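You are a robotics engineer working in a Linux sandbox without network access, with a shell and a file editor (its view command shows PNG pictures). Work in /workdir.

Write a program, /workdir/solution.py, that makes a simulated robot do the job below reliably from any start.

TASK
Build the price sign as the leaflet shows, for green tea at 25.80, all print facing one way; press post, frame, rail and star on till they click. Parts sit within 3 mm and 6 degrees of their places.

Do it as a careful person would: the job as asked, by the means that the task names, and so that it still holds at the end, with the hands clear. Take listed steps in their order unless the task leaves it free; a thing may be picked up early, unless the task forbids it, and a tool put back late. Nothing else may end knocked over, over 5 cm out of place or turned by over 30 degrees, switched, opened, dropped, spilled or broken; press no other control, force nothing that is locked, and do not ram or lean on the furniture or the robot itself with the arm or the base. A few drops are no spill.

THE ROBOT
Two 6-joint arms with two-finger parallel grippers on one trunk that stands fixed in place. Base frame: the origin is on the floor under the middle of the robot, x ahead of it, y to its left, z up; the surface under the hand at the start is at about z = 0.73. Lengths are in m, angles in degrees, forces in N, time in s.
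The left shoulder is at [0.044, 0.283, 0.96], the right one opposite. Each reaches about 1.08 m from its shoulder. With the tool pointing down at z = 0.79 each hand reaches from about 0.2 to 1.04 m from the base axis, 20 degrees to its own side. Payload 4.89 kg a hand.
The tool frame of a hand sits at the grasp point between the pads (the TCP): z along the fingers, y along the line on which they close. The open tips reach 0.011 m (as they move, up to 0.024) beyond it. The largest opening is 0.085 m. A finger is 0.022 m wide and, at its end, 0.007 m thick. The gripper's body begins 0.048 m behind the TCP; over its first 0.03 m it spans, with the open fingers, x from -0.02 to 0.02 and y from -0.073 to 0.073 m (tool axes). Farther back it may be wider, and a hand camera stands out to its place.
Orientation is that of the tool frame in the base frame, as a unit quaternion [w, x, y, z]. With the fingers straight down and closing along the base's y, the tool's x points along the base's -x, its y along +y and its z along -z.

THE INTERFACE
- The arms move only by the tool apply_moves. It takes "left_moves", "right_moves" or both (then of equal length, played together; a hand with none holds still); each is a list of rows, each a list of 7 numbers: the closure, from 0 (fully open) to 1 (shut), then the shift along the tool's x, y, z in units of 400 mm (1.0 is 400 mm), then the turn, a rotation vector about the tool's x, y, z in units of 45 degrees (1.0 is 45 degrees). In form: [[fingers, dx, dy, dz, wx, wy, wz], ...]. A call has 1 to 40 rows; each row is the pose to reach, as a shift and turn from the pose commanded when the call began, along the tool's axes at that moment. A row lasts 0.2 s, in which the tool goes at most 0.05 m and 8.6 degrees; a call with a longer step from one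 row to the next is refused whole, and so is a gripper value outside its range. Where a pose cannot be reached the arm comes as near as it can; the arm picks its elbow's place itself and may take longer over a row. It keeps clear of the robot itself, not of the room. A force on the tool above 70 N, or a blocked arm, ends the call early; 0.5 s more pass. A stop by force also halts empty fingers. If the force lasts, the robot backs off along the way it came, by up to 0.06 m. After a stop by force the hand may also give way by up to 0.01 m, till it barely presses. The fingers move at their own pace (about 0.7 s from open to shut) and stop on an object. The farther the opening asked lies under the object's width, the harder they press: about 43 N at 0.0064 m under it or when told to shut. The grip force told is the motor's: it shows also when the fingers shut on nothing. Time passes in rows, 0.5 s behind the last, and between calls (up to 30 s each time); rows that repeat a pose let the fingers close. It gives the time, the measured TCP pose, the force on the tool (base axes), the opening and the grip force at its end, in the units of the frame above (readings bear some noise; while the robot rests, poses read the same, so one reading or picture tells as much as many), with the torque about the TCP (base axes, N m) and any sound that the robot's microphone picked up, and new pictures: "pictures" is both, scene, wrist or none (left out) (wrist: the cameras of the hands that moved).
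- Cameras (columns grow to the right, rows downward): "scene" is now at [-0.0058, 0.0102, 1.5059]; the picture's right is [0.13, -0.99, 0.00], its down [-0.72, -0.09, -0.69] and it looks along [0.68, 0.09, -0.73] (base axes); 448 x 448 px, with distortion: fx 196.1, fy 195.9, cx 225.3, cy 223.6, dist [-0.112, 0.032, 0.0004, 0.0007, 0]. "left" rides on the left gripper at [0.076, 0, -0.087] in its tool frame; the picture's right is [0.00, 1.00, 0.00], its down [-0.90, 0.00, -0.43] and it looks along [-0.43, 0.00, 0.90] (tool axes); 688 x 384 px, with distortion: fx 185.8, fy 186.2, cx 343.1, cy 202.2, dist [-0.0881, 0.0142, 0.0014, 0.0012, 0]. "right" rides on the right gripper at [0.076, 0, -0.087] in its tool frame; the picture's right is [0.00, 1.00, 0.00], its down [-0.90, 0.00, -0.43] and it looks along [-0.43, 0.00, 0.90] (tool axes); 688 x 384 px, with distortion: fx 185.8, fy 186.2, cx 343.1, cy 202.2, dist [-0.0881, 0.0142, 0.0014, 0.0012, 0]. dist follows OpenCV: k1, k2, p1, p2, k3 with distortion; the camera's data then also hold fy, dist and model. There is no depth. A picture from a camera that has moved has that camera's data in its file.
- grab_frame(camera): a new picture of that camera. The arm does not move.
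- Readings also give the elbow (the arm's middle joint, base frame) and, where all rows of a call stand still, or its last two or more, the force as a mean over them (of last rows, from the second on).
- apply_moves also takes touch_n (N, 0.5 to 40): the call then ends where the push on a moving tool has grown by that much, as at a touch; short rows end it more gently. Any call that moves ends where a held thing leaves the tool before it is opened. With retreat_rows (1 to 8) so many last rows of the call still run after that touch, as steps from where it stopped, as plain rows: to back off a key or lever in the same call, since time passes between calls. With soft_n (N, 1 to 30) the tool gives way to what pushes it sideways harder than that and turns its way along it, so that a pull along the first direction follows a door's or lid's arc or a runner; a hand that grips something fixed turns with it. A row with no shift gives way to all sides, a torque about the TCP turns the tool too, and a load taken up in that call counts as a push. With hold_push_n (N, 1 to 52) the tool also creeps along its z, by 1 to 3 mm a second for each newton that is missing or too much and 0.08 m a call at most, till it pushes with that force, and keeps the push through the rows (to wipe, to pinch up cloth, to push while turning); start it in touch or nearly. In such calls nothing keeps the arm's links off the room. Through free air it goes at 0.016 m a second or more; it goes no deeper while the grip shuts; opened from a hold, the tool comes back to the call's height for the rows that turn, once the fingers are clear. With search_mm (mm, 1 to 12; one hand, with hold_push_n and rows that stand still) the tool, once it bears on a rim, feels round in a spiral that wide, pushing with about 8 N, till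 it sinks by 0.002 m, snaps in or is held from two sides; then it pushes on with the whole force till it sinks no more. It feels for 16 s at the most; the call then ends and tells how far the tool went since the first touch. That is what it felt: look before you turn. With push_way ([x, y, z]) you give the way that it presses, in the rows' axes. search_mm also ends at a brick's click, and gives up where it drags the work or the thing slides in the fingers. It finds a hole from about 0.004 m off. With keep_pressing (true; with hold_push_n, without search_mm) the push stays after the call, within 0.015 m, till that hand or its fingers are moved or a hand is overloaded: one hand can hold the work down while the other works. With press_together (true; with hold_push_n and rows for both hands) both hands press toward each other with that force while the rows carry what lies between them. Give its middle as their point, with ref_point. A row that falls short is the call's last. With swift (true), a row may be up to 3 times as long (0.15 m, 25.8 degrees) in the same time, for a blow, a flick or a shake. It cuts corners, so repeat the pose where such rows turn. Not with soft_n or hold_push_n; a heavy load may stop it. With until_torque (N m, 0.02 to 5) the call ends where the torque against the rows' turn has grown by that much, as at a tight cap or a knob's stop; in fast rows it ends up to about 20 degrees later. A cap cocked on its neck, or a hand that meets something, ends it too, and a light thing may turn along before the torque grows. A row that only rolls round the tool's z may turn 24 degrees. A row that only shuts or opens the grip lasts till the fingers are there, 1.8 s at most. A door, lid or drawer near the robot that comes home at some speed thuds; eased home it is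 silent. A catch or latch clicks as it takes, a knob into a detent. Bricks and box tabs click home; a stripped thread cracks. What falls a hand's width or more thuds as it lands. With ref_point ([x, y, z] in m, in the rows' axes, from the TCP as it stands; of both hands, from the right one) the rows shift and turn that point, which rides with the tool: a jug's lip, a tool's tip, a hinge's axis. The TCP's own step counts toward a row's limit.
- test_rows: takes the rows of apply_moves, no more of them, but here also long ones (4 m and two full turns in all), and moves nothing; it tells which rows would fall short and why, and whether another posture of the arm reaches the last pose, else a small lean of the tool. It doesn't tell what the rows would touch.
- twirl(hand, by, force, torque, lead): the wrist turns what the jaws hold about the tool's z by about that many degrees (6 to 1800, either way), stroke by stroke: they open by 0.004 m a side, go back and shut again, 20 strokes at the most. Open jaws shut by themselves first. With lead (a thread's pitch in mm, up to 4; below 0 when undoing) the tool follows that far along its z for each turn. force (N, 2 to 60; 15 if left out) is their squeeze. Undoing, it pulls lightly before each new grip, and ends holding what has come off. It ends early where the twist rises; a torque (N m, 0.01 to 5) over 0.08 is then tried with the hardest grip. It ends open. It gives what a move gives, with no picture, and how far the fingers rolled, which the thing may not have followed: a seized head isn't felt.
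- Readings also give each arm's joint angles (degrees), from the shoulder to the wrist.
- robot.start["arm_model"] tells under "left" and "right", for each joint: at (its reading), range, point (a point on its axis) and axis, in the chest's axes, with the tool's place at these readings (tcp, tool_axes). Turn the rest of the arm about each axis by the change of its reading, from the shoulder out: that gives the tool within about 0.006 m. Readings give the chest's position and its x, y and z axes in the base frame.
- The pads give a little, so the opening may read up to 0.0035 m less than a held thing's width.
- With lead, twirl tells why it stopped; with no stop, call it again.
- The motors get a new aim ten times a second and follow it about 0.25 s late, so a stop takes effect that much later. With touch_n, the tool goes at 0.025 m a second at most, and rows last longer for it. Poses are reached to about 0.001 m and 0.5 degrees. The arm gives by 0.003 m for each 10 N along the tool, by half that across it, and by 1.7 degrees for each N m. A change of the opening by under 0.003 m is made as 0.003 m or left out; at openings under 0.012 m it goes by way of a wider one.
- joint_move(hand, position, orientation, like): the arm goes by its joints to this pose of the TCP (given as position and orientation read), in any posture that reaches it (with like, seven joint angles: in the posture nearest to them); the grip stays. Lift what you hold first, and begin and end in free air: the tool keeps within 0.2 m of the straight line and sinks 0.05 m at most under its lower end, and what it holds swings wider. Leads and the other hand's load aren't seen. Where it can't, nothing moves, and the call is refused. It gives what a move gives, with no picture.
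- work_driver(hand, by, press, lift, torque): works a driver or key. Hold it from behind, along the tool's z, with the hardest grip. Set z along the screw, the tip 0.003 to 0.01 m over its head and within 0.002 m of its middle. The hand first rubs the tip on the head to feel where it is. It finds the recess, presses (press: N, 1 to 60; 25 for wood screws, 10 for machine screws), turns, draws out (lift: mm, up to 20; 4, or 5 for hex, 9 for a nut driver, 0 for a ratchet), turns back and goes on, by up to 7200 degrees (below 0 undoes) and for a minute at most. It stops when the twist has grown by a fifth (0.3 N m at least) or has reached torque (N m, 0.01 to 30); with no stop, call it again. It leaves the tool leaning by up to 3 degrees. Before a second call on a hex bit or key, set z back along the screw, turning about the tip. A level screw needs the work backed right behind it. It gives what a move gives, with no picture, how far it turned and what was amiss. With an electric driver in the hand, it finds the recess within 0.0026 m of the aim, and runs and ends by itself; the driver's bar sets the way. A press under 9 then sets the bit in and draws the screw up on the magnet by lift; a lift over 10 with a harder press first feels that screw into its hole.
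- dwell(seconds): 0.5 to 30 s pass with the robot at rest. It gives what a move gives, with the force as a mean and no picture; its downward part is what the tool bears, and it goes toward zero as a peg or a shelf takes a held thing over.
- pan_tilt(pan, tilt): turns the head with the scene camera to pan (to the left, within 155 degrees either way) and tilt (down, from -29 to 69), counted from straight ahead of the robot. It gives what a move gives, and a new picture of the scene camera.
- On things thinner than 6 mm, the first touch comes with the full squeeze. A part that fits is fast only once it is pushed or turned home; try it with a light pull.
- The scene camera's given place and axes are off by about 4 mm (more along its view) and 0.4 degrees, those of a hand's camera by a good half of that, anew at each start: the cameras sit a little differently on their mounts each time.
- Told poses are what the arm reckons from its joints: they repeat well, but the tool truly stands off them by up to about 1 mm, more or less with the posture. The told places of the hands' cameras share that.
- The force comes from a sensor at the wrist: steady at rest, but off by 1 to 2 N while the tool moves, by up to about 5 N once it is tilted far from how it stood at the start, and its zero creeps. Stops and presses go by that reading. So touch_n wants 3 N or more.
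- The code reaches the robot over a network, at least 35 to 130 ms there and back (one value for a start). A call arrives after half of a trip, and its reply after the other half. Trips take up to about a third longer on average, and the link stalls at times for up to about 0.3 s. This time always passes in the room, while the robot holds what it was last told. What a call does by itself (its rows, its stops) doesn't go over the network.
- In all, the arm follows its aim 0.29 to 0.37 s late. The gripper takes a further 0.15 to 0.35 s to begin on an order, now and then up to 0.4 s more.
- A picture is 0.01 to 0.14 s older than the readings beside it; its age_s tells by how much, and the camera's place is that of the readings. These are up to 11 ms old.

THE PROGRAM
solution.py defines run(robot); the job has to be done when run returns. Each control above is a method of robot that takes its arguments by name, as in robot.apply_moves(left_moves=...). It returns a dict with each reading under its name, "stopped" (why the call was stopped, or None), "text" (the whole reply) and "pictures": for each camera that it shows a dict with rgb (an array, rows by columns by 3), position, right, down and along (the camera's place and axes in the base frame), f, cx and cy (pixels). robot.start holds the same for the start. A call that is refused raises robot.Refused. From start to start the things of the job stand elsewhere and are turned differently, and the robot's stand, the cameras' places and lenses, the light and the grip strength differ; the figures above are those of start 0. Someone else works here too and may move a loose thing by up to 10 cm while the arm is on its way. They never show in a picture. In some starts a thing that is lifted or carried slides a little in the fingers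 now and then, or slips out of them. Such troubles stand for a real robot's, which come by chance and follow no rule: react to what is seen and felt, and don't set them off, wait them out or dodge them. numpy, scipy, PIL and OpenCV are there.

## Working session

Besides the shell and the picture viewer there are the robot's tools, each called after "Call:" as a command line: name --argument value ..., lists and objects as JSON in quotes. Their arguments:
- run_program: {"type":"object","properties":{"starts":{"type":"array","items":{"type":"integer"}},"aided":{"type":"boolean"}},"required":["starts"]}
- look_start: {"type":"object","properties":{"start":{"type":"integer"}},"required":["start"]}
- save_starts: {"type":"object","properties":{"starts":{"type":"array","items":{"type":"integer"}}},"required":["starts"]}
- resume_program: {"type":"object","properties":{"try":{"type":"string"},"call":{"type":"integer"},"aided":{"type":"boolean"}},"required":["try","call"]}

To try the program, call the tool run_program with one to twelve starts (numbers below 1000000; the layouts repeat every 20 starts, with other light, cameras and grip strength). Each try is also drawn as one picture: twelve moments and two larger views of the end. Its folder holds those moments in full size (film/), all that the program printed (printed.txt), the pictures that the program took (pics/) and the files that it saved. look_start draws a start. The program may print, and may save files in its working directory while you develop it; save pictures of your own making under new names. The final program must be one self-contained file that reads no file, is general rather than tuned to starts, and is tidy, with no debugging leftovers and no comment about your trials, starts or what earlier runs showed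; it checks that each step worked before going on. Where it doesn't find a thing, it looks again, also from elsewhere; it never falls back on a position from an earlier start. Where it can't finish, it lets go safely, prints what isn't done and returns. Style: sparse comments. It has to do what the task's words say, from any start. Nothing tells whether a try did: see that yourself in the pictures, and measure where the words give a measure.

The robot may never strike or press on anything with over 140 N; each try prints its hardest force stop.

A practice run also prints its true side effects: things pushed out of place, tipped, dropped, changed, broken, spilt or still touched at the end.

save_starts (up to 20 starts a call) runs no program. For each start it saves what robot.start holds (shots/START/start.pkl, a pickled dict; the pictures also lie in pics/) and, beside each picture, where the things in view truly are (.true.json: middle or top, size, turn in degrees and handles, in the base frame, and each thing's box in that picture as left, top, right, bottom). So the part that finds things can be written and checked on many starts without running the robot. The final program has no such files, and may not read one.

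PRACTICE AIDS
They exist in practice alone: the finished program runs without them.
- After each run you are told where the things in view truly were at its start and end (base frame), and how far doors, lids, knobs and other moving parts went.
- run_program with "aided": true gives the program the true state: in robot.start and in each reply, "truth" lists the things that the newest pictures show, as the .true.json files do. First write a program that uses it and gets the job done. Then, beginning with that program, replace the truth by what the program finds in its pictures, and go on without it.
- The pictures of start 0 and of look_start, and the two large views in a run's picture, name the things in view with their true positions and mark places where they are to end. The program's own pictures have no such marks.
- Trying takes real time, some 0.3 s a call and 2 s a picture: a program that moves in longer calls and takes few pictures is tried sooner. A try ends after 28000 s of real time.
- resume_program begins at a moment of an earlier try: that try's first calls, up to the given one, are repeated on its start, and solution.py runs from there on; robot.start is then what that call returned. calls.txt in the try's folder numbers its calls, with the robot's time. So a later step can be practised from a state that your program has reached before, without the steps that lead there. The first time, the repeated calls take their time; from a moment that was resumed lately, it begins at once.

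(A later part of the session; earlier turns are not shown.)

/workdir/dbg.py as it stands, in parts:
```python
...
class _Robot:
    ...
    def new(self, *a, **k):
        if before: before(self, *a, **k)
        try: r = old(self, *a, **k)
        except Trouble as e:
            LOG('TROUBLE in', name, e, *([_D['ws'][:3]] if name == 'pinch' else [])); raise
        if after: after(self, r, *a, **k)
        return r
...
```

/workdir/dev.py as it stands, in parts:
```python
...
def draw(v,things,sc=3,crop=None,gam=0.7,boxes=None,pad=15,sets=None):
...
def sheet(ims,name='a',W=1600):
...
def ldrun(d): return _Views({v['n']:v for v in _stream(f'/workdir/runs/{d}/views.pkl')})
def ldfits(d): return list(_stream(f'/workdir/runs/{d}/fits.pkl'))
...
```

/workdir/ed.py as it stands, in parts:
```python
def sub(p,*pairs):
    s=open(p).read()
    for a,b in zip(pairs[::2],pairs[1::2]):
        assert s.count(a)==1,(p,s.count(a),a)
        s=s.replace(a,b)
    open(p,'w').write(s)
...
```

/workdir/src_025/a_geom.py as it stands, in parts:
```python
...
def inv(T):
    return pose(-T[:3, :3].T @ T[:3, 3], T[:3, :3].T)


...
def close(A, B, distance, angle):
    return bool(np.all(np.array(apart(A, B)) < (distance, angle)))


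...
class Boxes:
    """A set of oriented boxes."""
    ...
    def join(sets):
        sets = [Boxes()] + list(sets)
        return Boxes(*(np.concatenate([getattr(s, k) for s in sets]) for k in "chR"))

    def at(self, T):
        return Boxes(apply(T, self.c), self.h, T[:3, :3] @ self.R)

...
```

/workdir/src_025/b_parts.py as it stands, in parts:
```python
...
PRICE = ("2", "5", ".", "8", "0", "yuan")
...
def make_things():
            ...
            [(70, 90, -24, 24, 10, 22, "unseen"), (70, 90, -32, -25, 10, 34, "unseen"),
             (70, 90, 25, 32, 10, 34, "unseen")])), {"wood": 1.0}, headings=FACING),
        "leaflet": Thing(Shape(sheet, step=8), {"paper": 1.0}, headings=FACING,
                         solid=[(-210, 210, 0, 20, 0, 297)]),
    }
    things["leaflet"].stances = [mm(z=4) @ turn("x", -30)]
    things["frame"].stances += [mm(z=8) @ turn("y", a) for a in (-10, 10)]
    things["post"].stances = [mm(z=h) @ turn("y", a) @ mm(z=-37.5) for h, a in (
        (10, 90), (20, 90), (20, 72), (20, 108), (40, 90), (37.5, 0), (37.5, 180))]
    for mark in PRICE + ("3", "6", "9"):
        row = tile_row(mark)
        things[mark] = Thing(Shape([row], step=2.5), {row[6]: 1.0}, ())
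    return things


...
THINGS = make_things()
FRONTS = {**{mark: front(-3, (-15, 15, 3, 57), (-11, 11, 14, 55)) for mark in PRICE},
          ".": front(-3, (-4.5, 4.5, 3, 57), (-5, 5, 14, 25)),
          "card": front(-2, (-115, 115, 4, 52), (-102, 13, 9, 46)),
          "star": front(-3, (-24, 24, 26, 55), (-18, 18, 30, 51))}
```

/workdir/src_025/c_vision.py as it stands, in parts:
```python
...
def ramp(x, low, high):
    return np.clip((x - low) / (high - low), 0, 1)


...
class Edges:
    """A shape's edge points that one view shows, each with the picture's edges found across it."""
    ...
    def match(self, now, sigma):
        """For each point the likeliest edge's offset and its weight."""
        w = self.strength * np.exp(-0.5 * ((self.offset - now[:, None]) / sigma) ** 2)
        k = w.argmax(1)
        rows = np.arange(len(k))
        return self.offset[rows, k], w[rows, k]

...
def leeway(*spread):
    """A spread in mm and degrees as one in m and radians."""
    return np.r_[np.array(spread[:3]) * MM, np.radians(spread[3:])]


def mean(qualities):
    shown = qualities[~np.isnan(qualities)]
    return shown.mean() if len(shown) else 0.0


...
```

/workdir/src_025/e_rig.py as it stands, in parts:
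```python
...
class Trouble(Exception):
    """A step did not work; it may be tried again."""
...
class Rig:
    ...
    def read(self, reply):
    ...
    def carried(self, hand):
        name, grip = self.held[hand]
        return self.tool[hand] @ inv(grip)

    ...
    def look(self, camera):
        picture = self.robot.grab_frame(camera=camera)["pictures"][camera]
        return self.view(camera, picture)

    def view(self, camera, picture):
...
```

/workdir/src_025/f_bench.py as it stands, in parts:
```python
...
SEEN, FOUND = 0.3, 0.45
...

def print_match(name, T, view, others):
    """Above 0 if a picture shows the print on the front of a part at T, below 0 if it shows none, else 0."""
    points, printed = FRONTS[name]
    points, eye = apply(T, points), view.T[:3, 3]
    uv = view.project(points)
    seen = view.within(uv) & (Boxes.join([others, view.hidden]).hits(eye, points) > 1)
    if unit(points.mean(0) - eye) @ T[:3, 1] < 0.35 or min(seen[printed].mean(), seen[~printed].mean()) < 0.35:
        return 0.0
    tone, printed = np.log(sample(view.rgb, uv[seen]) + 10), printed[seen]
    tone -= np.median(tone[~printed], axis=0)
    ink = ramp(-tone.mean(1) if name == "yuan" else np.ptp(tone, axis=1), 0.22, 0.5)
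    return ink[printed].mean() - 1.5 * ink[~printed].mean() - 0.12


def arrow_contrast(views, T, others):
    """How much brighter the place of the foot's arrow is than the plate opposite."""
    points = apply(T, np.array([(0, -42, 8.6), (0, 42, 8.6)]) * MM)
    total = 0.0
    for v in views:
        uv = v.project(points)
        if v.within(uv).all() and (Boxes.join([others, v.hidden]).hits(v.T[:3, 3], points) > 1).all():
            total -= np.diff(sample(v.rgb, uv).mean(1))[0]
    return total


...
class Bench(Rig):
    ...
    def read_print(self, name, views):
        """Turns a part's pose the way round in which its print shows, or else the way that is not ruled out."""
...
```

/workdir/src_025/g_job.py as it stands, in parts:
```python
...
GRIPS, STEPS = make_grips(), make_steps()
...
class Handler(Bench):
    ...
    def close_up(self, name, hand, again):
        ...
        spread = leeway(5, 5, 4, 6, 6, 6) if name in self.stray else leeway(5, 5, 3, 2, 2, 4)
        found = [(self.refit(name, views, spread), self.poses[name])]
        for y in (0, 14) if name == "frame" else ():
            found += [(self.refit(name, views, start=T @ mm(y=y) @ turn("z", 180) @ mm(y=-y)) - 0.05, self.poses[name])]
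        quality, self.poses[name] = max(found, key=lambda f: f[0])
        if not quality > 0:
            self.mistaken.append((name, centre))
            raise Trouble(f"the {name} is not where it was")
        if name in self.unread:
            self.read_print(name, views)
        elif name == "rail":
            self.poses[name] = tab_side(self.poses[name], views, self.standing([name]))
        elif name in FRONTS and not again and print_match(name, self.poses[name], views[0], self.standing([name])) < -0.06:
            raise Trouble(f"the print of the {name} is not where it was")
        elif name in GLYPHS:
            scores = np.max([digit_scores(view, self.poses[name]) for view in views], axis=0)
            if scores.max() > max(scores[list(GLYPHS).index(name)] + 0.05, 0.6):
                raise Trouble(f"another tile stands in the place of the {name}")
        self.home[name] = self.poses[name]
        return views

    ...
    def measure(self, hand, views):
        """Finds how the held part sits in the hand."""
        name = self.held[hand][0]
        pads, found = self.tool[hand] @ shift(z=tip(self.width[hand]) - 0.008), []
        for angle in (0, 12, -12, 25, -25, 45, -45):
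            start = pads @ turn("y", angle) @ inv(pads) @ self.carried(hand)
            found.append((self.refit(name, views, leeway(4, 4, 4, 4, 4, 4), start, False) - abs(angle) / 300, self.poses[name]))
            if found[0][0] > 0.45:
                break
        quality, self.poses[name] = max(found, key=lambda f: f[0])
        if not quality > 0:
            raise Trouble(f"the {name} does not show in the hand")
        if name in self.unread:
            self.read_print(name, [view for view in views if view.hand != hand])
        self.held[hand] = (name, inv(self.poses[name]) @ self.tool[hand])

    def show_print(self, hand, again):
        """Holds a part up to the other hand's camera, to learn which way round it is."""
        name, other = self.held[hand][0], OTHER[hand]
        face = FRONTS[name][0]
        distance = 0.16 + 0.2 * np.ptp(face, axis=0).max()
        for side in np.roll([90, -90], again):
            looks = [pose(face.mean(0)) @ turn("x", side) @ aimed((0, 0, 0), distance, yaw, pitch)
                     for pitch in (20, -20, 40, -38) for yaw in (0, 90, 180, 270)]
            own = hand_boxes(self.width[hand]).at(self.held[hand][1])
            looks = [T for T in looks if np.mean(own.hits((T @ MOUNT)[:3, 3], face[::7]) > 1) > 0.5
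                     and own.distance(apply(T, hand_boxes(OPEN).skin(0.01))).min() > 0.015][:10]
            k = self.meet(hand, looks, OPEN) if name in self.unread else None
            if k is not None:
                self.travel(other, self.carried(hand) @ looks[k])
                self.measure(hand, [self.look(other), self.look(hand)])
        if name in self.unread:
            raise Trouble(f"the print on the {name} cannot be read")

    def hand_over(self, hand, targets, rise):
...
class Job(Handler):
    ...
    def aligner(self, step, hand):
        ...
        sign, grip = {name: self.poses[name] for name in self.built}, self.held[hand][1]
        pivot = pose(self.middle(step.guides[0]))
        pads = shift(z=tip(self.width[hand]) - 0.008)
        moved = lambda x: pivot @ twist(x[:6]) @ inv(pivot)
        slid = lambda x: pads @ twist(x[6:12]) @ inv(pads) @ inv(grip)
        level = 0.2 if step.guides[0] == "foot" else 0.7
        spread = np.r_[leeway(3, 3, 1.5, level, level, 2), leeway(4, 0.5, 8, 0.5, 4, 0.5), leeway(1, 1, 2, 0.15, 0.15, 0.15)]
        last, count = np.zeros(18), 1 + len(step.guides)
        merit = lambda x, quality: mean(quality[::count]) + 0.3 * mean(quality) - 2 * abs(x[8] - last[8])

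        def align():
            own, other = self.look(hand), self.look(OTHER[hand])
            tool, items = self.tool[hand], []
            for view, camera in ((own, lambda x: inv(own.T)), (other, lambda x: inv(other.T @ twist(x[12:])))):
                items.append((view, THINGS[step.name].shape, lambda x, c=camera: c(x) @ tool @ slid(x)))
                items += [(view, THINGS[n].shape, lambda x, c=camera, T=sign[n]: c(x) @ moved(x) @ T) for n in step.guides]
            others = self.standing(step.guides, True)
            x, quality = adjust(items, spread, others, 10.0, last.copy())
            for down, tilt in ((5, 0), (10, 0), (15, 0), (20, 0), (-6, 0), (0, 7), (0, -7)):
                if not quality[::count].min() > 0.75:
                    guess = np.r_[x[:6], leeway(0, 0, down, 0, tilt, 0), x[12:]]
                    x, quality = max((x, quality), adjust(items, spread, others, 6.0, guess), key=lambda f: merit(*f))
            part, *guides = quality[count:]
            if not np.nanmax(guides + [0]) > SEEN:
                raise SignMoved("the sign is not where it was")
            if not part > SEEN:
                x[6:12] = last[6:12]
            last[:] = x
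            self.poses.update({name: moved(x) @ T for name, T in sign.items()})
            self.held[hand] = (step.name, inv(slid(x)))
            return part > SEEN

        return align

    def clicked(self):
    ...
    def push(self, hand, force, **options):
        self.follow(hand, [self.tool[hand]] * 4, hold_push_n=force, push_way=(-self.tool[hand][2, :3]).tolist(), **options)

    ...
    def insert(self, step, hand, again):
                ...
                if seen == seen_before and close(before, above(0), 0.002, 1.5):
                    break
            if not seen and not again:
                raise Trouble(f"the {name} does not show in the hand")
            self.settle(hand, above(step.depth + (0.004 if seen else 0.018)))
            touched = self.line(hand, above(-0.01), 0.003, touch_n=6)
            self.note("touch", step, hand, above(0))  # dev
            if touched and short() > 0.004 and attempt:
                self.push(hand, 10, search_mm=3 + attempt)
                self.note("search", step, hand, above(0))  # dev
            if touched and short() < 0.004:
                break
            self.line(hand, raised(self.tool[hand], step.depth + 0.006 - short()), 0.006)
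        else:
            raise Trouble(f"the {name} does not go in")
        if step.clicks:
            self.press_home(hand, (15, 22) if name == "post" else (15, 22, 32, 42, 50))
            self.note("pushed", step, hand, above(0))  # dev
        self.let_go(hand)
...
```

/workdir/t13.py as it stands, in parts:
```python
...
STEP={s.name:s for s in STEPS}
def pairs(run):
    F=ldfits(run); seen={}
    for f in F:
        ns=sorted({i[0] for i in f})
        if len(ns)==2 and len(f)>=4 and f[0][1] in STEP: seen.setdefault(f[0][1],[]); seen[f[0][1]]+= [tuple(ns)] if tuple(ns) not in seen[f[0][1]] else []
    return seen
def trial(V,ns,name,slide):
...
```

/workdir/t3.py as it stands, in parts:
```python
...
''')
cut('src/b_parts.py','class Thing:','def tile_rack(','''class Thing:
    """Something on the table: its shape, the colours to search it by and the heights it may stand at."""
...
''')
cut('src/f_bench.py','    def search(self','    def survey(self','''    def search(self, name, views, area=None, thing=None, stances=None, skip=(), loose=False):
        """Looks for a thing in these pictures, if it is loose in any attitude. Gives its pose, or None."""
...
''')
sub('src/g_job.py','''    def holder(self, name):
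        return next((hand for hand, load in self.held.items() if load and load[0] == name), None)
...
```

```bash
cd /workdir && cat t13.py; grep -E "\] (touch|search) (post|yuan) off goal" runs/0[12]*/log.txt | sed 's/\[/ /g; s/\]/ /g' | awk '{z=$9; if (z<-3 || z>6) print}' | cut -c1-90 | awk '{print $1,$4}' | sort | uniq -c; cat src/e_rig.py
```

```text
import sys
exec(open('dev.py').read())
STEP={s.name:s for s in STEPS}
def pairs(run):
    F=ldfits(run); seen={}
    for f in F:
        ns=sorted({i[0] for i in f})
        if len(ns)==2 and len(f)>=4 and f[0][1] in STEP: seen.setdefault(f[0][1],[]); seen[f[0][1]]+= [tuple(ns)] if tuple(ns) not in seen[f[0][1]] else []
    return seen
def trial(V,ns,name,slide):
    own,other=V[ns[0]],V[ns[1]]; hand=own.hand
    j=Job.__new__(Job); j.poses=dict(own.poses); j.held=dict(own.held); j.tool=dict(own.tools)
    j.built=['foot']+[s.name for s in STEPS[:[s.name for s in STEPS].index(name)]]
    j.width={hand:GRIPS[name][0].width}; j.look=lambda c: own if c==hand else other
    pads=shift(z=tip(j.width[hand])-0.008)
    g=j.held[hand][1]; j.held[hand]=(name,g@pads@slide@inv(pads))
    try: ok=j.aligner(STEP[name],hand)()
    except Trouble: return None,None
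    return ok,inv(j.poses[STEP[name].guides[0]])@j.carried(hand)
tot={}
for run in sys.argv[2:]:
    V=ldrun(run)
    for name,ps in pairs(run).items():
        if sys.argv[1]!='all' and name not in sys.argv[1].split(','): continue
        for ns in (ps[0],ps[-1]):
            ok,ref=trial(V,ns,name,np.eye(4)); row=[]
            for z,a in ((6,0),(10,0),(14,0),(19,0)):
                k,T=trial(V,ns,name,mm(z=z)@turn('y',a))
                e=np.abs(six(inv(ref)@T)[:3]).max() if k is not None and ref is not None else 99
                row.append('%4.1f%s'%(e,' ' if k else '?')); t=tot.setdefault(name,[0,0,0]); t[0]+=1; t[1]+=bool(k and e>2); t[2]+=not k
            if any(r[-1]=='?' or float(r)>2 for r in row) or not ok: print(run,name,ns,ok,*row,flush=True)
print('name: [trials, wrong, unseen]',tot)
      1 runs/011_start8/log.txt: post
      1 runs/012_start3/log.txt: post
      1 runs/013_start2/log.txt: post
      1 runs/013_start4/log.txt: post
      3 runs/016_start1/log.txt: yuan
      2 runs/016_start16/log.txt: yuan
      2 runs/017_start19/log.txt: post
      2 runs/017_start9/log.txt: post
      1 runs/017_start9/log.txt: yuan
      3 runs/019_start23/log.txt: yuan
      2 runs/019_start35/log.txt: yuan
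      4 runs/019_start38/log.txt: yuan
      5 runs/021_start45/log.txt: yuan
      1 runs/023_start63/log.txt: yuan
      2 runs/023_start67/log.txt: post
      2 runs/023_start67/log.txt: yuan
     13 runs/023_start69/log.txt: post
      1 runs/023_start74/log.txt: post
      3 runs/025_start61/log.txt: post
      1 runs/025_start65/log.txt: yuan
      1 runs/025_start68/log.txt: post
      1 runs/025_start87/log.txt: yuan
      2 runs/025_start94/log.txt: yuan


# ---------------------------------------------------------------- moving and looking

class Trouble(Exception):
    """A step did not work; it may be tried again."""


class Dropped(Trouble):
    """What a hand held has left it."""


class SignMoved(Trouble):
    """The sign does not stand where it stood."""


def aimed(target, distance, yaw, pitch):
    """The tool pose whose camera looks at a point: toward this heading, raised by pitch from straight down."""
    T = turn("z", yaw) @ turn("y", 25.5 - pitch) @ DOWN
    return pose(np.array(target) - apply(T @ MOUNT, (0, 0, distance)), T[:3, :3])


def raised(T, by):
    return shift(z=by) @ T


def between(A, B, step, angle):
    """Poses on the straight way from A to B, ending with B."""
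    v = untwist(inv(A) @ B)
    n = int(max(np.linalg.norm(v[:3]) / step, np.degrees(np.linalg.norm(v[3:])) / angle)) + 1
    return [A @ twist(v * (k + 1) / n) for k in range(n)]


class Rig:
    """The two arms with their cameras, and what is known of the things round them."""

    def __init__(self, robot):
        self.robot = robot
        start = robot.start
        chest = np.array(start["chest position"])
        self.arms = {h: Arm(start["arm_model"][h], chest, SIDE[h]) for h in HANDS}
        self.tool, self.width, self.force, self.heard = {}, {}, {}, []
        self.read(start)
        self.closure = {h: float(np.clip(1 - self.width[h] / OPEN, 0, 1)) for h in HANDS}
        self.mount = {h: MOUNT for h in HANDS}
        self.bias = {h: [] for h in HANDS}
        self.tints = {}
        self.held = {h: None for h in HANDS}
        self.poses, self.home, self.slots, self.built = {}, {}, {}, []
        self.stray, self.unread, self.mistaken, self.missed, self.doubts = set(), set(), [], [], []
        self.room = Boxes([(0.6, 0, TABLE - 0.05)], [(0.5, 0.7, 0.05)])

    def read(self, reply):
        for h in HANDS:
            if h + "_position" in reply:
                w, x, y, z = reply[h + "_orientation"]
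                self.tool[h] = pose(reply[h + "_position"], Rotation.from_quat([x, y, z, w]).as_matrix())
                self.width[h] = reply[h + "_width"]
                self.force[h] = np.array(reply[h + "_contact_force"])
        self.heard.append(str(reply.get("heard") or ""))
        self.reply = reply

    # ---- what is where

    def hand_at(self, hand):
        return hand_boxes(self.width[hand]).at(self.tool[hand])

    def holder(self, name):
        return next((hand for hand, load in self.held.items() if load and load[0] == name), None)

    def carried(self, hand):
        name, grip = self.held[hand]
        return self.tool[hand] @ inv(grip)

    def standing(self, skip=(), exact=False):
        """The boxes of all things that no hand holds."""
        skip = set(skip) | {held[0] for held in self.held.values() if held}
        return Boxes.join((THINGS[n].shape.boxes if exact else THINGS[n].solid).at(T)
                          for n, T in self.poses.items() if n not in skip)

    def posture(self, hand):
        return self.arms[hand].solve(self.tool[hand], bend=0.0)

    def strain(self, hand, T):
        """How awkward a tool pose is for an arm; inf if it is out of reach."""
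        q = self.arms[hand].solve(T)
        if q is None:
            return np.inf
        return -SIDE[hand] * T[1, 3] * 2 + 0.15 * abs(q[5]) + 0.4 * abs(q[4] - np.pi / 2) + max(0.7 - q[2], 0)

    def gauge(self, hand, width=None, skip=(), beside=None, loaded=True):
        """A function that gives the clearance (m) of the hand, its load and its arm at a tool pose.
        The other hand counts only if its pose is given as beside."""
        load = loaded and self.held[hand]
        skip = tuple(skip) + ((load[0],) if load else ())
        points = hand_boxes(self.width[hand] if width is None else width).skin(0.009)
        if load:
            points = np.concatenate([points, apply(inv(load[1]), THINGS[load[0]].skin)])
        solids, balls = [self.room, self.standing(skip)], None
        if beside is not None:
            other = OTHER[hand]
            solids.append(hand_boxes(self.width[other]).at(beside))
            if self.held[other] and self.held[other][0] not in skip:
                solids.append(THINGS[self.held[other][0]].solid.at(beside @ inv(self.held[other][1])))
            q = self.arms[other].solve(beside, bend=0.0)
            balls = None if q is None else self.arms[other].links(q)
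        solids = Boxes.join(solids)

        def clearance(T, bend=14.0):
            q = self.arms[hand].solve(T, bend)
            if q is None:
                return -1.0
            centres, radii = self.arms[hand].links(q)
            p = apply(T, points)
            gap = min(solids.near(T[:3, 3], 0.27).distance(p).min(), (solids.distance(centres) - radii).min())
            if balls:
                mine, size = np.concatenate([centres, p[::7]]), np.r_[radii, np.zeros(len(p[::7]))]
                gap = min(gap, (np.linalg.norm(mine[:, None] - balls[0], axis=2) - size[:, None] - balls[1]).min() - 0.01)
            return gap

        return clearance

    # ---- moving

    def follow(self, hand, path, **options):
        """Runs the tool through these poses. Returns why it stopped, if it did."""
        while path:
            rows, base = [], inv(self.tool[hand])
            for T in path[:40]:
                v = untwist(base @ T)
                if np.linalg.norm(v[3:]) > 2.6:
                    break
                rows.append([self.closure[hand]] + (v / np.repeat([0.4, np.pi / 4], 3)).tolist())
            path = path[len(rows):]
            self.read(self.robot.apply_moves(**{hand + "_moves": rows}, **options))
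            stopped = self.reply["stopped"]
            if stopped and self.held[hand] and not options:
                self.read(self.robot.dwell(seconds=1.0))
            self.check_hold()
            if stopped:
                return stopped
        return None

    def check_hold(self):
        for hand, load in self.held.items():
            if load and self.width[hand] < EMPTY:
                self.poses[load[0]] = self.carried(hand)
                self.held[hand] = None
                raise Dropped(f"the {load[0]} has left the {hand} hand")

    def line(self, hand, T, step=0.03, **options):
        return self.follow(hand, between(self.tool[hand], T, step, 6.0), **options)

    def settle(self, hand, T):
        """Takes out what is left between the tool and T."""
        for _ in range(3):
            distance, angle = apart(self.tool[hand], T)
            if distance < 0.0003 and angle < 0.15:
                break
            self.line(hand, T)

    def fingers(self, hand, width):
        closure = float(np.clip(1 - width / OPEN, 0, 1))
        if closure != self.closure[hand]:
            self.closure[hand] = closure
            self.follow(hand, [self.tool[hand]])

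    def route(self, hand, goal, margin=0.02):
        """A clear way to the goal: straight if it can be, else up, across and down, else any way round."""
        arm, start = self.arms[hand], self.tool[hand]
        q0, q1 = self.posture(hand), arm.solve(goal)
        if q1 is None:
            return None
        clearance = self.gauge(hand, beside=self.tool[OTHER[hand]])
        step = 0.03 if self.held[hand] else 0.042
        first, last = (min(clearance(T, 2.0) - 0.002, 0.008) for T in (start, goal))
        if last < 0:
            return None

        def lifted(T, z, inward):
            T = raised(T, max(z - T[2, 3], 0))
            for _ in range(30):
                if arm.solve(T) is not None and inward <= 0:
                    break
                T[:2, 3] += 0.01 * unit(np.array([0.45, 0.3 * arm.side]) - T[:2, 3])
                inward -= 0.01
            return T

        def across(A, B):
            if q0 is None:
                return between(A, B, step, 7.0)
            qa, qb = arm.solve(A, 2.0), arm.solve(B, 2.0)
            if qa is None or qb is None:
                return [B]
            swept = np.abs(qb - qa)[[0, 3, 4, 5]]
            n = int(max(np.linalg.norm(B[:3, 3] - A[:3, 3]) / step, np.degrees(np.linalg.norm(swept)) / 6.5)) + 1
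            while True:
                path = [A] + [pose(A[:3, 3] + (B - A)[:3, 3] * s, arm.attitude(qa + (qb - qa) * s))
                              for s in np.arange(1, n + 1) / n]
                if max(apart(a, b)[1] for a, b in zip(path, path[1:])) < 7.8:
                    return path[1:]
                n += 2

        def passes(path, need):
            dense = [T for a, b in zip(path, path[1:]) for T in between(a, b, 0.022, 10)]
            return all(clearance(T, 2.0) > need(T) for T in dense[::3] + dense[1::3] + dense[2::3])

        def need(T, growth=0.15):
            away = [np.linalg.norm(T[:3, 3] - E[:3, 3]) + np.radians(apart(T, E)[1]) * 0.1 for E in (start, goal)]
            return min(margin, first + growth * away[0], last + growth * away[1])

        def leg(A, B):
            return [] if close(A, B, 0.002, 0.5) else between(A, B, step, 7.0)

        def free(q):
            T = arm.place(q)
            return T[0, 3] > 0.2 and T[2, 3] < 1.3 and clearance(T, 8.0) > need(T, 0.07)

        path = across(start, goal)
        if passes([start] + path, need):
            return path
        for inward in (0.0, 0.1):
            for z in np.arange(min(start[2, 3], goal[2, 3]) + 0.03, 1.25, 0.03):
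                A, B = lifted(start, z, inward), lifted(goal, z, inward)
                up, path, down = leg(start, A), across(A, B), leg(B, goal)
                if passes([A] + path, need) and passes([start] + up, lambda _: first) and passes([B] + down, lambda _: last):
                    return up + path + down
        postures = None if q0 is None else detour(q0, q1, free)
        return postures and [arm.place(q) for q in postures[1:]]

    def travel(self, hand, goal):
        if close(self.tool[hand], goal, 0.001, 0.5):
            return
        path = self.route(hand, goal)
        other = OTHER[hand]
        if path is None and not self.held[other]:
            self.park(other)
            path = self.route(hand, goal)
        if path is None:
            raise Trouble(f"no clear way for the {hand} hand")
        stopped = self.follow(hand, path)
        if stopped or apart(self.tool[hand], goal)[0] > 0.01:
            raise Trouble(f"the {hand} hand did not get there: {stopped}")

    def park(self, hand):
        goal = shift(0.4, 0.4 * SIDE[hand], 1.08) @ DOWN
        if apart(self.tool[hand], goal)[0] > 0.02:
            self.follow(hand, self.route(hand, goal) or [])

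    # ---- looking

    def look(self, camera):
        picture = self.robot.grab_frame(camera=camera)["pictures"][camera]
        return self.view(camera, picture)

    def view(self, camera, picture):
        u, _, vt = np.linalg.svd(np.array([picture["right"], picture["down"], picture["along"]]).T)
        T, tool = pose(picture["position"], u @ vt), None
        if camera in HANDS:
            tool = T @ inv(MOUNT)
            self.bias[camera].append(self.tool[camera][:3, 3] - tool[:3, 3])
            tool[:3, 3] += np.median(self.bias[camera], axis=0)
            T = tool @ self.mount[camera]
        tints = self.tints.setdefault(camera, [])
        tint = table_tint(picture["rgb"])
        if tint is not None:
            tints.append(tint)
        hidden = Boxes.join(self.hand_at(h) for h in HANDS)
        return View(picture, T, camera, tool, hidden, np.median(tints, axis=0) if tints else 1.0)

    def vantage(self, hand, target, distance, yaws, pitch, beside=None):
        """The clear tool pose that looks at the target from the first of these headings that has one."""
        clearance = self.gauge(hand, OPEN, beside=beside)
        for extra in (0.0, 0.03, 0.06, 0.1):
            for yaw in yaws:
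                T = aimed(target, distance + extra, yaw, pitch)
                if clearance(T) > 0.015:
                    return T
        return None
```

```bash
cd /workdir && python3 - <<'E'
from ed import *
sub('src/g_job.py',
'''        merit = lambda x, quality: mean(quality[::count]) + 0.3 * mean(quality) - 2 * abs(x[8] - last[8])
''','''        merit = lambda x, quality: mean(quality[::count]) + 0.3 * mean(quality) - np.abs(x - last)[[8, 10]] @ (2, 0.2)
        slides = [(down, 0) for down in (5, 10, 15, 20, -6)] + [(0, s * a) for a in (7, 15, 24, 35) for s in (1, -1)]
''',
'''            for down, tilt in ((5, 0), (10, 0), (15, 0), (20, 0), (-6, 0), (0, 7), (0, -7)):
                if not quality[::count].min() > 0.75:
                    guess = np.r_[x[:6], leeway(0, 0, down, 0, tilt, 0), x[12:]]
                    x, quality = max((x, quality), adjust(items, spread, others, 6.0, guess), key=lambda f: merit(*f))
''','''            for down, tilt in slides:
                if not quality[::count].min() > 0.75:
                    guess = np.r_[x[:6], leeway(0, 0, down, 0, tilt, 0), x[12:]]
                    found = adjust(items, np.maximum(spread, np.abs(guess) / 2), others, 6.0, guess)
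                    x, quality = max((x, quality), found, key=lambda f: merit(*f))
''',
'''            self.held[hand] = (step.name, inv(slid(x)))
            return part > SEEN
''','''            self.held[hand] = (step.name, inv(slid(x)))
            if abs(x[10]) > np.radians(12):
                raise Trouble(f"the {step.name} has turned in the hand")
            return part > SEEN
''')
E
cat > t16.py <<'E'
# t16.py srcdir names runs: aligner result on all recorded pairs
import sys,glob,pickle
sd,names,runs=sys.argv[1],sys.argv[2].split(','),sys.argv[3:]
s=open('t13.py').read().split('tot={}')[0].replace("open('dev.py').read()","open('dev.py').read().replace('/workdir/src/','/workdir/%s/')"%sd)
s=s.replace("except Trouble: return None,None","except SignMoved: return None,None\n    except Trouble: ok='turned'")
exec(s)
_a=adjust; Q=[]
def adjust(*a,**k):
    r=_a(*a,**k); Q.append(r); return r
for run in runs:
    V=ldrun(run)
    for name,ps in pairs(run).items():
        if names!=['all'] and name not in names: continue
        for ns in ps:
            Q.clear(); ok,T=trial(V,ns,name,np.eye(4))
            if T is None: print(run,name,ns,None); continue
            n=len(Q[0][1])//2; x,q=max(Q,key=lambda r: mean(r[1][::n])+0.3*mean(r[1])-np.abs(r[0])[[8,10]]@(2,0.2))
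            print(run,name,ns,ok,'q',np.round(q[::n],2),'slide',np.round(x[[6,8,10]]*[1e3,1e3,57.3],1),flush=True)
E
export OMP_NUM_THREADS=1; time python3 t16.py src post 025_start61 023_start69 023_start67 023_start74 025_start68 2>&1 | tail -50
```

```text
025_start61 post (28, 29) turned q [0.74 0.38] slide [ -1.5   1.  -24.3]
025_start61 post (30, 31) turned q [0.73 0.4 ] slide [ -1.3   1.4 -24.3]
025_start61 post (32, 33) turned q [0.77 0.38] slide [ -1.1   1.5 -24.9]
025_start61 post (34, 35) turned q [0.71 0.36] slide [ -1.    1.5 -24.7]
025_start61 post (36, 37) turned q [0.75 0.38] slide [ -0.9   1.1 -25.5]
023_start69 post (24, 25) True q [0.65 0.75] slide [-0.6  0.9 -6.7]
023_start69 post (26, 27) True q [0.79 0.78] slide [-0.8 -0.7 -5.1]
023_start69 post (28, 29) True q [0.65 0.75] slide [-0.3 -1.5 -6.1]
023_start69 post (30, 31) True q [0.76 0.65] slide [-0.5 -0.5 -1.6]
023_start69 post (32, 33) True q [0.56 0.75] slide [-0.2 -1.2 -3.8]
023_start69 post (34, 35) True q [0.61 0.75] slide [ 0.3 -2.4 -9.9]
023_start69 post (36, 37) True q [0.65 0.75] slide [ 0.7 -2.7 -9.7]
023_start69 post (38, 39) True q [0.66 0.43] slide [ 0.7 -2.8 -9.8]
023_start69 post (40, 41) True q [0.65 0.43] slide [ 0.6 -2.5 -9.9]
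023_start69 post (42, 43) True q [0.65 0.48] slide [ 1.1 -2.5 -9.9]
023_start69 post (44, 45) turned q [0.59 0.44] slide [  1.1  -3.2 -12.4]
023_start69 post (46, 47) turned q [0.59 0.39] slide [  1.2  -3.  -12.2]
023_start69 post (48, 49) turned q [0.59 0.37] slide [  1.5  -3.3 -12.3]
023_start69 post (50, 51) turned q [0.63 0.38] slide [  1.2  -3.3 -12.1]
023_start69 post (52, 53) turned q [0.63 0.38] slide [  1.4  -3.8 -13.5]
023_start69 post (61, 62) True q [0.61 0.51] slide [ 0.6 -1.9 -1. ]
023_start69 post (63, 64) True q [0.54 0.57] slide [-0.1  0.7  1.4]
023_start67 post (21, 22) True q [0.64 0.57] slide [ 0.2  1.8 -0.2]
023_start67 post (23, 24) True q [0.57 0.62] slide [ 2.  -1.   1.1]
023_start67 post (25, 26) True q [0.58 0.65] slide [ 4.  -2.8 -0.5]
023_start67 post (27, 28) True q [0.62 0.68] slide [-1.5  1.7 -0.3]
023_start67 post (29, 30) True q [0.65 0.64] slide [-0.3 -0.  -0.6]
023_start74 post (24, 25) True q [0.5  0.47] slide [ 1.1 -1.4  0.2]
023_start74 post (26, 27) True q [0.54 0.66] slide [-0.   0.6  1.1]
023_start74 post (28, 29) True q [0.52 0.65] slide [ 0.3 -0.1  0.3]
025_start68 post (41, 42) True q [0.57 0.37] slide [-0.9 -1.   0.2]
025_start68 post (43, 44) True q [0.59 0.49] slide [0.3 0.7 2. ]
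025_start68 post (45, 46) True q [0.54 0.51] slide [ 0.2 -0.4 -0.5]
025_start68 post (47, 48) True q [0.56 0.52] slide [-0.3  0.1  0.3]
real	0m31.059s
user	0m29.647s
sys	0m0.696s
```

```bash
cd /workdir && export OMP_NUM_THREADS=1; rm -rf src_t; cp -r src src_t; R="021_start45 022_start53 021_start40 021_start42 022_start50 022_start57 023_start63 023_start67 025_start65 025_start87 025_start94 019_start38"; (python3 t16.py src_025 all $R > /tmp/old.txt 2>&1 &) ; time python3 t16.py src_t all $R > /tmp/new.txt 2>&1; wc -l /tmp/old.txt /tmp/new.txt
```

```text
  310 /tmp/old.txt
  310 /tmp/new.txt
  620 total
real	4m4.801s
user	4m2.211s
sys	0m0.446s
```

```bash
cd /workdir && python3 - <<'E'
import re,numpy as np
def P(l):
    m=re.match(r'(\S+) (\S+) (\(.*?\)) (\S+) q \[(.*?)\] slide \[(.*?)\]',l)
    return m and (m[1],m[2],m[3],m[4],np.array(m[5].split(),float),np.array(m[6].split(),float))
for a,b in zip(open('/tmp/old.txt'),open('/tmp/new.txt')):
    A,B=P(a),P(b)
    if not A or not B: print(a,b); continue
    if A[3]!=B[3] or np.abs(A[5]-B[5]).max()>1.2 or np.nanmin(B[4])<0.4 or np.abs(B[5]).max()>4.5: print(*A[:4],A[4],A[5],'->',*B[3:])
E
```

```text
021_start45 2 (46, 47) True [0.77 0.97] [-0.5  4.8  2. ] -> True [0.77 0.97] [-0.5  4.8  2. ]
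021_start45 yuan (74, 75) True [0.82 0.52] [ 0.2 15.3  1.7] -> True [0.82 0.52] [ 0.2 15.3  1.7]
021_start45 yuan (76, 77) True [0.88 0.81] [ 0.3 16.4  0.8] -> True [0.88 0.81] [ 0.3 16.4  0.8]
021_start45 yuan (78, 79) True [0.82 0.86] [ 0.2 15.1 -0.2] -> True [0.82 0.86] [ 0.2 15.1 -0.2]
021_start45 yuan (80, 81) True [0.86 0.86] [ 0.4 15.7  0.1] -> True [0.86 0.86] [ 0.4 15.7  0.1]
021_start45 yuan (82, 83) True [0.84 0.82] [-0.1 15.6  0.2] -> True [0.84 0.82] [-0.1 15.6  0.2]
021_start45 yuan (84, 85) True [0.82 0.81] [ 0.7 15.5 -0.4] -> True [0.82 0.81] [ 0.7 15.5 -0.4]
021_start45 yuan (86, 87) True [0.76 0.63] [ 0.4 14.5 -0. ] -> True [0.76 0.63] [ 0.3 14.7  0. ]
022_start53 . (55, 56) True [0.55 0.34] [ 0.4  1.8 -1.1] -> True [0.55 0.34] [ 0.4  1.8 -1.1]
022_start53 . (59, 60) True [0.85 0.35] [-0.5  0.7  0.1] -> True [0.84 0.37] [-0.7  1.1  0.1]
022_start53 8 (96, 97) True [0.92 0.92] [-0.2  5.2  0. ] -> True [0.92 0.92] [-0.2  5.2  0. ]
021_start40 frame (32, 33) True [0.66 0.73] [0.3 5.2 0.1] -> True [0.66 0.72] [0.3 5.2 0.1]
021_start42 frame (31, 32) True [0.59 0.71] [0.7 5.2 0.1] -> True [0.59 0.71] [0.7 5.2 0.1]
022_start57 post (37, 38) True [0.35 0.58] [ 0.2 -0.5 -1.3] -> True [0.35 0.58] [ 0.2 -0.5 -1.3]
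022_start57 post (39, 40) True [0.37 0.72] [ 0.1 -0.1 -0.4] -> True [0.37 0.72] [ 0.1 -0.1 -0.4]
022_start57 0 (94, 95) True [0.8  0.83] [-0.1  5.2  0. ] -> True [0.8  0.83] [-0.1  5.2  0. ]
022_start57 yuan (103, 104) True [0.65 0.41] [-0.6 15.4 -0.2] -> True [0.57 0.46] [ 0.  -1.2 -2.4]
022_start57 card (110, 111) True [0.49 0.69] [0.6 7.3 0.5] -> True [0.49 0.69] [0.6 7.3 0.5]
023_start63 yuan (99, 100) False [0.74 0.22] [0. 0. 0.] -> False [0.79 0.2 ] [0. 0. 0.]
023_start67 post (23, 24) True [0.53 0.65] [-1.4  1.4  2.3] -> True [0.57 0.62] [ 2.  -1.   1.1]
023_start67 yuan (93, 94) False [0.89 0.29] [0. 0. 0.] -> False [0.89 0.29] [0. 0. 0.]
023_start67 yuan (95, 96) True [0.73 0.47] [ 0.7 17.5 -0.5] -> False [0.94 0.2 ] [0. 0. 0.]
023_start67 yuan (99, 100) True [0.54 0.55] [-2.6  3.4  2.3] -> True [0.57 0.51] [ 0.4  3.9 -0.3]
023_start67 yuan (101, 102) True [0.54 0.49] [ 0.5  3.6 -0.9] -> False [0.91 0.23] [0. 0. 0.]
023_start67 yuan (103, 104) True [0.44 0.65] [-3.1  2.1  2.1] -> True [0.45 0.63] [ 0.3  3.  -0.5]
023_start67 yuan (105, 106) True [0.54 0.47] [ 0.9  3.5 -0.2] -> False [0.9  0.24] [0. 0. 0.]
023_start67 card (124, 125) True [0.38 0.75] [ 0.  -0.4 -0.4] -> True [0.38 0.75] [ 0.  -0.4 -0.4]
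025_start65 yuan (154, 155) False [0.91 0.17] [0. 0. 0.] -> False [0.93 0.15] [0. 0. 0.]
025_start87 yuan (121, 122) True [0.7  0.32] [ 0.6 -1.8  1.8] -> True [0.7  0.32] [ 0.6 -1.8  1.8]
025_start94 yuan (110, 111) True [0.71 0.39] [ 1.1 -0.6  0.1] -> True [0.71 0.39] [ 1.1 -0.6  0.1]
019_start38 yuan (153, 154) False [0.88 0.19] [0. 0. 0.] -> False [0.89 0.19] [0. 0. 0.]
019_start38 yuan (155, 156) True [0.82 0.39] [ 1.7  0.3 -0.4] -> True [0.82 0.39] [ 1.7  0.3 -0.4]
019_start38 yuan (163, 164) True [0.43 0.55] [ 0.9  3.8 -1.2] -> True [0.53 0.57] [ 2.5  3.5 -0.8]
019_start38 yuan (169, 170) True [0.64 0.62] [-2.4  2.5  2.9] -> True [0.79 0.46] [-2.6  3.1  0.2]
```

```bash
cd /workdir && cat > t17.py <<'E'
import sys
s=open('t13.py').read().split('tot={}')[0]
s=s.replace("except Trouble: return None,None","except SignMoved: return None,None\n    except Trouble: ok='turned'").replace("return ok,inv(j.poses[STEP[name].guides[0]])@j.carried(hand)","return ok,j.carried(hand)")
exec(s)
name=sys.argv[1]; ims=[]
for a in sys.argv[2:]:
    run,n=a.split(':'); n=int(n); V=ldrun(run)
    ok,T=trial(V,(n,n+1),name,np.eye(4))
    for k,sc in ((n,1.6),(n+1,4)): ims.append(draw(V[k],[(THINGS[name].shape,T)],sc,'auto',pad=22))
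sheet(ims)
E
OMP_NUM_THREADS=1 python3 t17.py yuan 023_start67:93 023_start67:101 025_start65:154 019_start38:153 022_start57:103 023_start63:99
```

```text
(no output)
```

View /workdir/v/a.png

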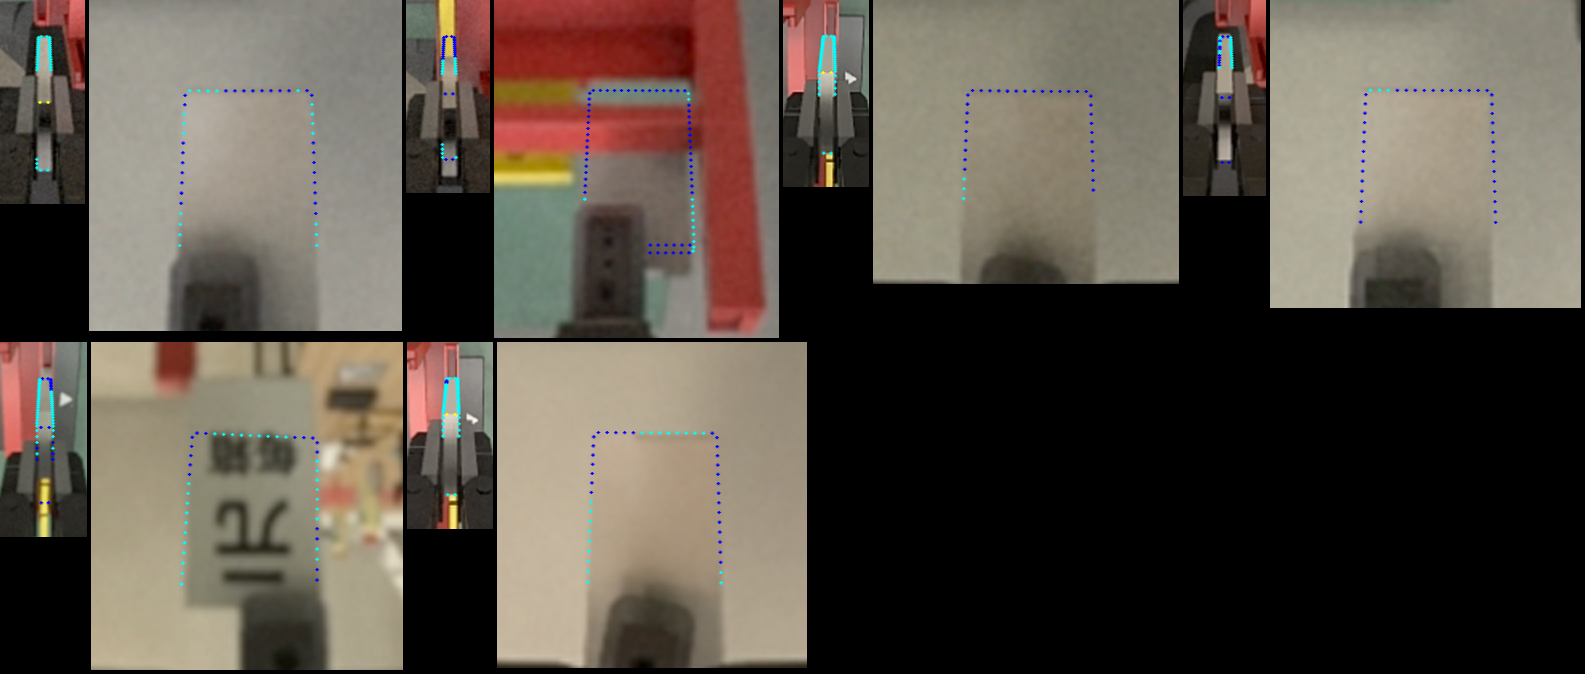

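```bash
cd /workdir && python3 - <<'E'
from ed import *
sub('src/g_job.py',
'''                self.push(hand, 10, search_mm=3 + attempt)
''','''                self.push(hand, 10, search_mm=3 + attempt)
                touched = short() > -0.004
''',
'''        if name in self.unread:
            self.read_print(name, [view for view in views if view.hand != hand])
        self.held[hand] = (name, inv(self.poses[name]) @ self.tool[hand])
''','''        self.held[hand] = (name, inv(self.poses[name]) @ self.tool[hand])
''',
'''                self.measure(hand, [self.look(other), self.look(hand)])
        if name in self.unread:
            raise Trouble(f"the print on the {name} cannot be read")
''','''                view = self.look(other)
                self.measure(hand, [view, self.look(hand)])
                self.read_print(name, [view])
                self.held[hand] = (name, inv(self.poses[name]) @ self.tool[hand])
''',
'''        if name in self.unread:
            self.show_print(hand, again)
        for _ in range(3):
            grip = self.held[hand][1]
            if (any(close(g.T, grip, 0.02, 20) for g in GRIPS[name])
''','''        for _ in range(4):
            if name in self.unread:
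                self.show_print(hand, again)
            grip = self.held[hand][1]
            if (name not in self.unread and any(close(g.T, grip, 0.02, 20) for g in GRIPS[name])
''')
sub('src/f_bench.py',
'''    ink = ramp(-tone.mean(1) if name == "yuan" else np.ptp(tone, axis=1), 0.22, 0.5)
''','''    contrast = -tone.mean(1) if name == "yuan" else tone[:, 0] - tone[:, 1] if name in PRICE else np.ptp(tone, axis=1)
    ink = ramp(contrast, 0.22, 0.5)
''')
sub('src/b_parts.py','''        (10, 90), (20, 90), (20, 72), (20, 108), (40, 90), (37.5, 0), (37.5, 180))]''',
'''        (10, 90), (20, 90), (20, 72), (20, 108), (38, 55), (38, 125), (40, 90), (37.5, 0), (37.5, 180))]''')
E
cat > t18.py <<'E'
from dev import *
s=open('/workdir/src_025/f_bench.py').read(); s=s[s.index('def print_match'):s.index('def arrow_contrast')].replace('def print_match','def old_match'); exec(s)
import pickle
rows=[]
for run in sys.argv[1:]:
    run=run.split('/')[-1]
    try: V=ldrun(run); F=ldfits(run)
    except Exception: continue
    last={}
    for f in F:
        if len({i[1] for i in f})==1 and f[0][1] in FRONTS and len(f)<=3:
            for i in f: last[i[0],i[1]]=i[3]
    for (n,name),C in last.items():
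        v=V[n]; T=v.T@C
        e=Edges(v,THINGS[name].shape,C,Boxes(),2)
        if not len(e.p) or not e.quality(C,False)>0.5: continue
        oth=Boxes.join(THINGS[k].solid.at(P) for k,P in v.poses.items() if k!=name and k not in [h[0] for h in v.held.values() if h])
        o=[old_match(name,T@Fl,v,oth) for Fl in THINGS[name].flips]; w=[print_match(name,T@Fl,v,oth) for Fl in THINGS[name].flips]
        if any(o): rows.append((run,n,name,np.array(o),np.array(w)))
pickle.dump(rows,open('/tmp/pm.pkl','wb'))
for name in FRONTS:
    r=[x for x in rows if x[2]==name]
    print(name,'old',np.sort([round(max(x[3],key=lambda s: s if s else -9),2) for x in r]).round(2)[::max(1,len(r)//22)])
    print(name,'new',np.sort([round(max(x[4],key=lambda s: s if s else -9),2) for x in r]).round(2)[::max(1,len(r)//22)])
for x in rows:
    if (x[3].max()>0.12)!=(x[4].max()>0.12) or 0.0<x[4].max()<0.2: print(*x[:3],x[3].round(2),x[4].round(2))
E
OMP_NUM_THREADS=1 python3 t18.py runs/025_* runs/023_* runs/022_* runs/019_* 2>&1 | cut -c1-200
```

```text
2 old [-0.25 -0.24 -0.2  -0.15 -0.12  0.28  0.36  0.44  0.46  0.47  0.47  0.49  0.49  0.51  0.52  0.52  0.53  0.53  0.53  0.53  0.53  0.54  0.54  0.54  0.54  0.55  0.55  0.55
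  0.56  0.56  0.57  0.57  0.57  0.57  0.59  0.6   0.61]
2 new [-0.12 -0.12 -0.12 -0.12 -0.12  0.33  0.34  0.37  0.38  0.38  0.39  0.39  0.39  0.39  0.4   0.4   0.4   0.4   0.4   0.41  0.41  0.41  0.42  0.42  0.42  0.42  0.42  0.44
  0.44  0.46  0.46  0.46  0.47  0.47  0.48  0.48  0.49]
5 old [-0.32 -0.25 -0.21 -0.16 -0.13 -0.13 -0.12 -0.12 -0.12 -0.09  0.32  0.4   0.43  0.51  0.53  0.55  0.58  0.59  0.6   0.61  0.62  0.63  0.64  0.65]
5 new [-0.12 -0.12 -0.12 -0.12 -0.12 -0.12 -0.12 -0.12 -0.12 -0.12  0.42  0.46  0.47  0.48  0.48  0.49  0.49  0.5   0.5   0.51  0.51  0.52  0.52  0.53]
. old [-0.36 -0.27 -0.24 -0.18 -0.16 -0.14 -0.12 -0.12 -0.12 -0.12 -0.12 -0.11 -0.06  0.14  0.27  0.36  0.42  0.44  0.52  0.57  0.6   0.65  0.66  0.69  0.73]
. new [-0.14 -0.12 -0.12 -0.12 -0.12 -0.12 -0.12 -0.12 -0.12 -0.12 -0.12 -0.12 -0.12 -0.12  0.12  0.23  0.34  0.38  0.39  0.4   0.41  0.42  0.43  0.45  0.47]
8 old [-0.24 -0.16 -0.14 -0.14 -0.13 -0.12 -0.12 -0.12 -0.12 -0.11  0.55  0.58  0.61  0.61  0.62  0.63  0.63  0.63  0.63  0.64  0.64  0.65  0.65  0.65  0.66  0.66  0.66  0.67
  0.67  0.67  0.67  0.68  0.68  0.68  0.68  0.68  0.7   0.71  0.71  0.71  0.71]
8 new [-0.12 -0.12 -0.12 -0.12 -0.12 -0.12 -0.12 -0.12 -0.12 -0.12  0.51  0.51  0.54  0.54  0.55  0.55  0.55  0.56  0.56  0.57  0.57  0.57  0.57  0.58  0.58  0.58  0.58  0.58
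  0.59  0.59  0.59  0.59  0.6   0.6   0.6   0.6   0.61  0.61  0.62  0.63  0.64]
0 old [-0.22 -0.13 -0.13 -0.12  0.36  0.39  0.45  0.49  0.52  0.53  0.54  0.54  0.55  0.56  0.58  0.58  0.58  0.59  0.59  0.6   0.6   0.6   0.62  0.62  0.62  0.62  0.63  0.64
  0.64  0.64  0.65  0.65  0.65  0.65  0.66  0.66  0.69  0.7 ]
0 new [-0.12 -0.12 -0.12 -0.12  0.47  0.47  0.49  0.49  0.5   0.52  0.52  0.52  0.53  0.53  0.53  0.53  0.54  0.54  0.54  0.55  0.55  0.55  0.55  0.55  0.55  0.56  0.56  0.56
  0.56  0.57  0.57  0.57  0.58  0.58  0.58  0.59  0.6   0.6 ]
yuan old [-0.19 -0.13 -0.12 -0.12 -0.12 -0.12 -0.12 -0.12 -0.12 -0.12  0.12  0.2   0.22  0.23  0.23  0.23  0.25  0.26  0.26  0.26  0.27  0.28  0.29  0.29  0.3   0.31  0.32  0.34
  0.38]
yuan new [-0.19 -0.13 -0.12 -0.12 -0.12 -0.12 -0.12 -0.12 -0.12 -0.12  0.12  0.2   0.22  0.23  0.23  0.23  0.25  0.26  0.26  0.26  0.27  0.28  0.29  0.29  0.3   0.31  0.32  0.34
  0.38]
card old [-0.29 -0.12 -0.12 -0.12 -0.12 -0.12 -0.12 -0.12 -0.12 -0.12 -0.12 -0.12 -0.12  0.42  0.43  0.43  0.45  0.46  0.47  0.48  0.48  0.49  0.5   0.5   0.5   0.51  0.55]
card new [-0.29 -0.12 -0.12 -0.12 -0.12 -0.12 -0.12 -0.12 -0.12 -0.12 -0.12 -0.12 -0.12  0.42  0.43  0.43  0.45  0.46  0.47  0.48  0.48  0.49  0.5   0.5   0.5   0.51  0.55]
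star old [-0.28 -0.24 -0.22 -0.21 -0.19 -0.17 -0.14 -0.12  0.4   0.48  0.51  0.53  0.54  0.55  0.55  0.55  0.56  0.57  0.58  0.58  0.59  0.6   0.61  0.63  0.63  0.65  0.67  0.69]
star new [-0.28 -0.24 -0.22 -0.21 -0.19 -0.17 -0.14 -0.12  0.4   0.48  0.51  0.53  0.54  0.55  0.55  0.55  0.56  0.57  0.58  0.58  0.59  0.6   0.61  0.63  0.63  0.65  0.67  0.69]
025_start65 56 . [ 0.14 -0.11  0.    0.  ] [-0.12 -0.12  0.    0.  ]
025_start87 60 . [ 0.    0.    0.59 -0.2 ] [ 0.    0.   -0.12 -0.12]
025_start87 61 . [ 0.    0.   -0.18  0.36] [ 0.    0.   -0.12 -0.12]
023_start62 99 yuan [0.18 0.07 0.   0.  ] [0.18 0.07 0.   0.  ]
023_start62 100 yuan [0.12 0.13 0.   0.  ] [0.12 0.13 0.   0.  ]
023_start62 104 yuan [ 0.12 -0.28  0.    0.  ] [ 0.12 -0.28  0.    0.  ]
023_start67 45 . [ 0.27 -0.39  0.    0.  ] [ 0.17 -0.2   0.    0.  ]
023_start67 90 yuan [0.2  0.04 0.   0.  ] [0.2  0.04 0.   0.  ]
023_start69 83 . [ 0.    0.   -0.18  0.5 ] [ 0.    0.   -0.12 -0.12]
023_start69 89 . [ 0.    0.   -0.34  0.51] [ 0.    0.   -0.12 -0.12]
023_start69 91 . [ 0.    0.   -0.18  0.53] [ 0.    0.   -0.12 -0.12]
023_start69 107 . [ 0.26 -0.46  0.    0.  ] [ 0.19 -0.24  0.    0.  ]
023_start69 148 yuan [0.15 0.2  0.   0.  ] [0.15 0.2  0.   0.  ]
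023_start74 48 . [ 0.    0.   -0.7   0.27] [ 0.    0.   -0.12 -0.12]
022_start57 58 . [-0.36  0.34  0.    0.  ] [-0.22  0.15  0.    0.  ]
019_start22 59 . [ 0.13 -0.31  0.    0.  ] [ 0.12 -0.2   0.    0.  ]
019_start23 85 . [ 0.07 -0.53  0.    0.  ] [ 0.12 -0.3   0.    0.  ]
```

```bash
cd /workdir && cat > t19.py <<'E'
from dev import *
ims=[]
for a in sys.argv[2:]:
    run,n=a.split(':'); n=int(n); V=ldrun(run); F=ldfits(run); v=V[n]; name=sys.argv[1]
    T=v.T@[i for f in F for i in f if i[0]==n and i[1]==name][-1][3]
    ims.append(draw(v,[(THINGS[name].shape,T)],4,'auto',pad=14))
sheet(ims)
E
OMP_NUM_THREADS=1 python3 t19.py . 025_start87:60 025_start87:61 023_start69:83 023_start69:89 023_start69:91 023_start74:48 022_start57:58 019_start22:59 019_start23:85 023_start67:45
```

```text
(no output)
```

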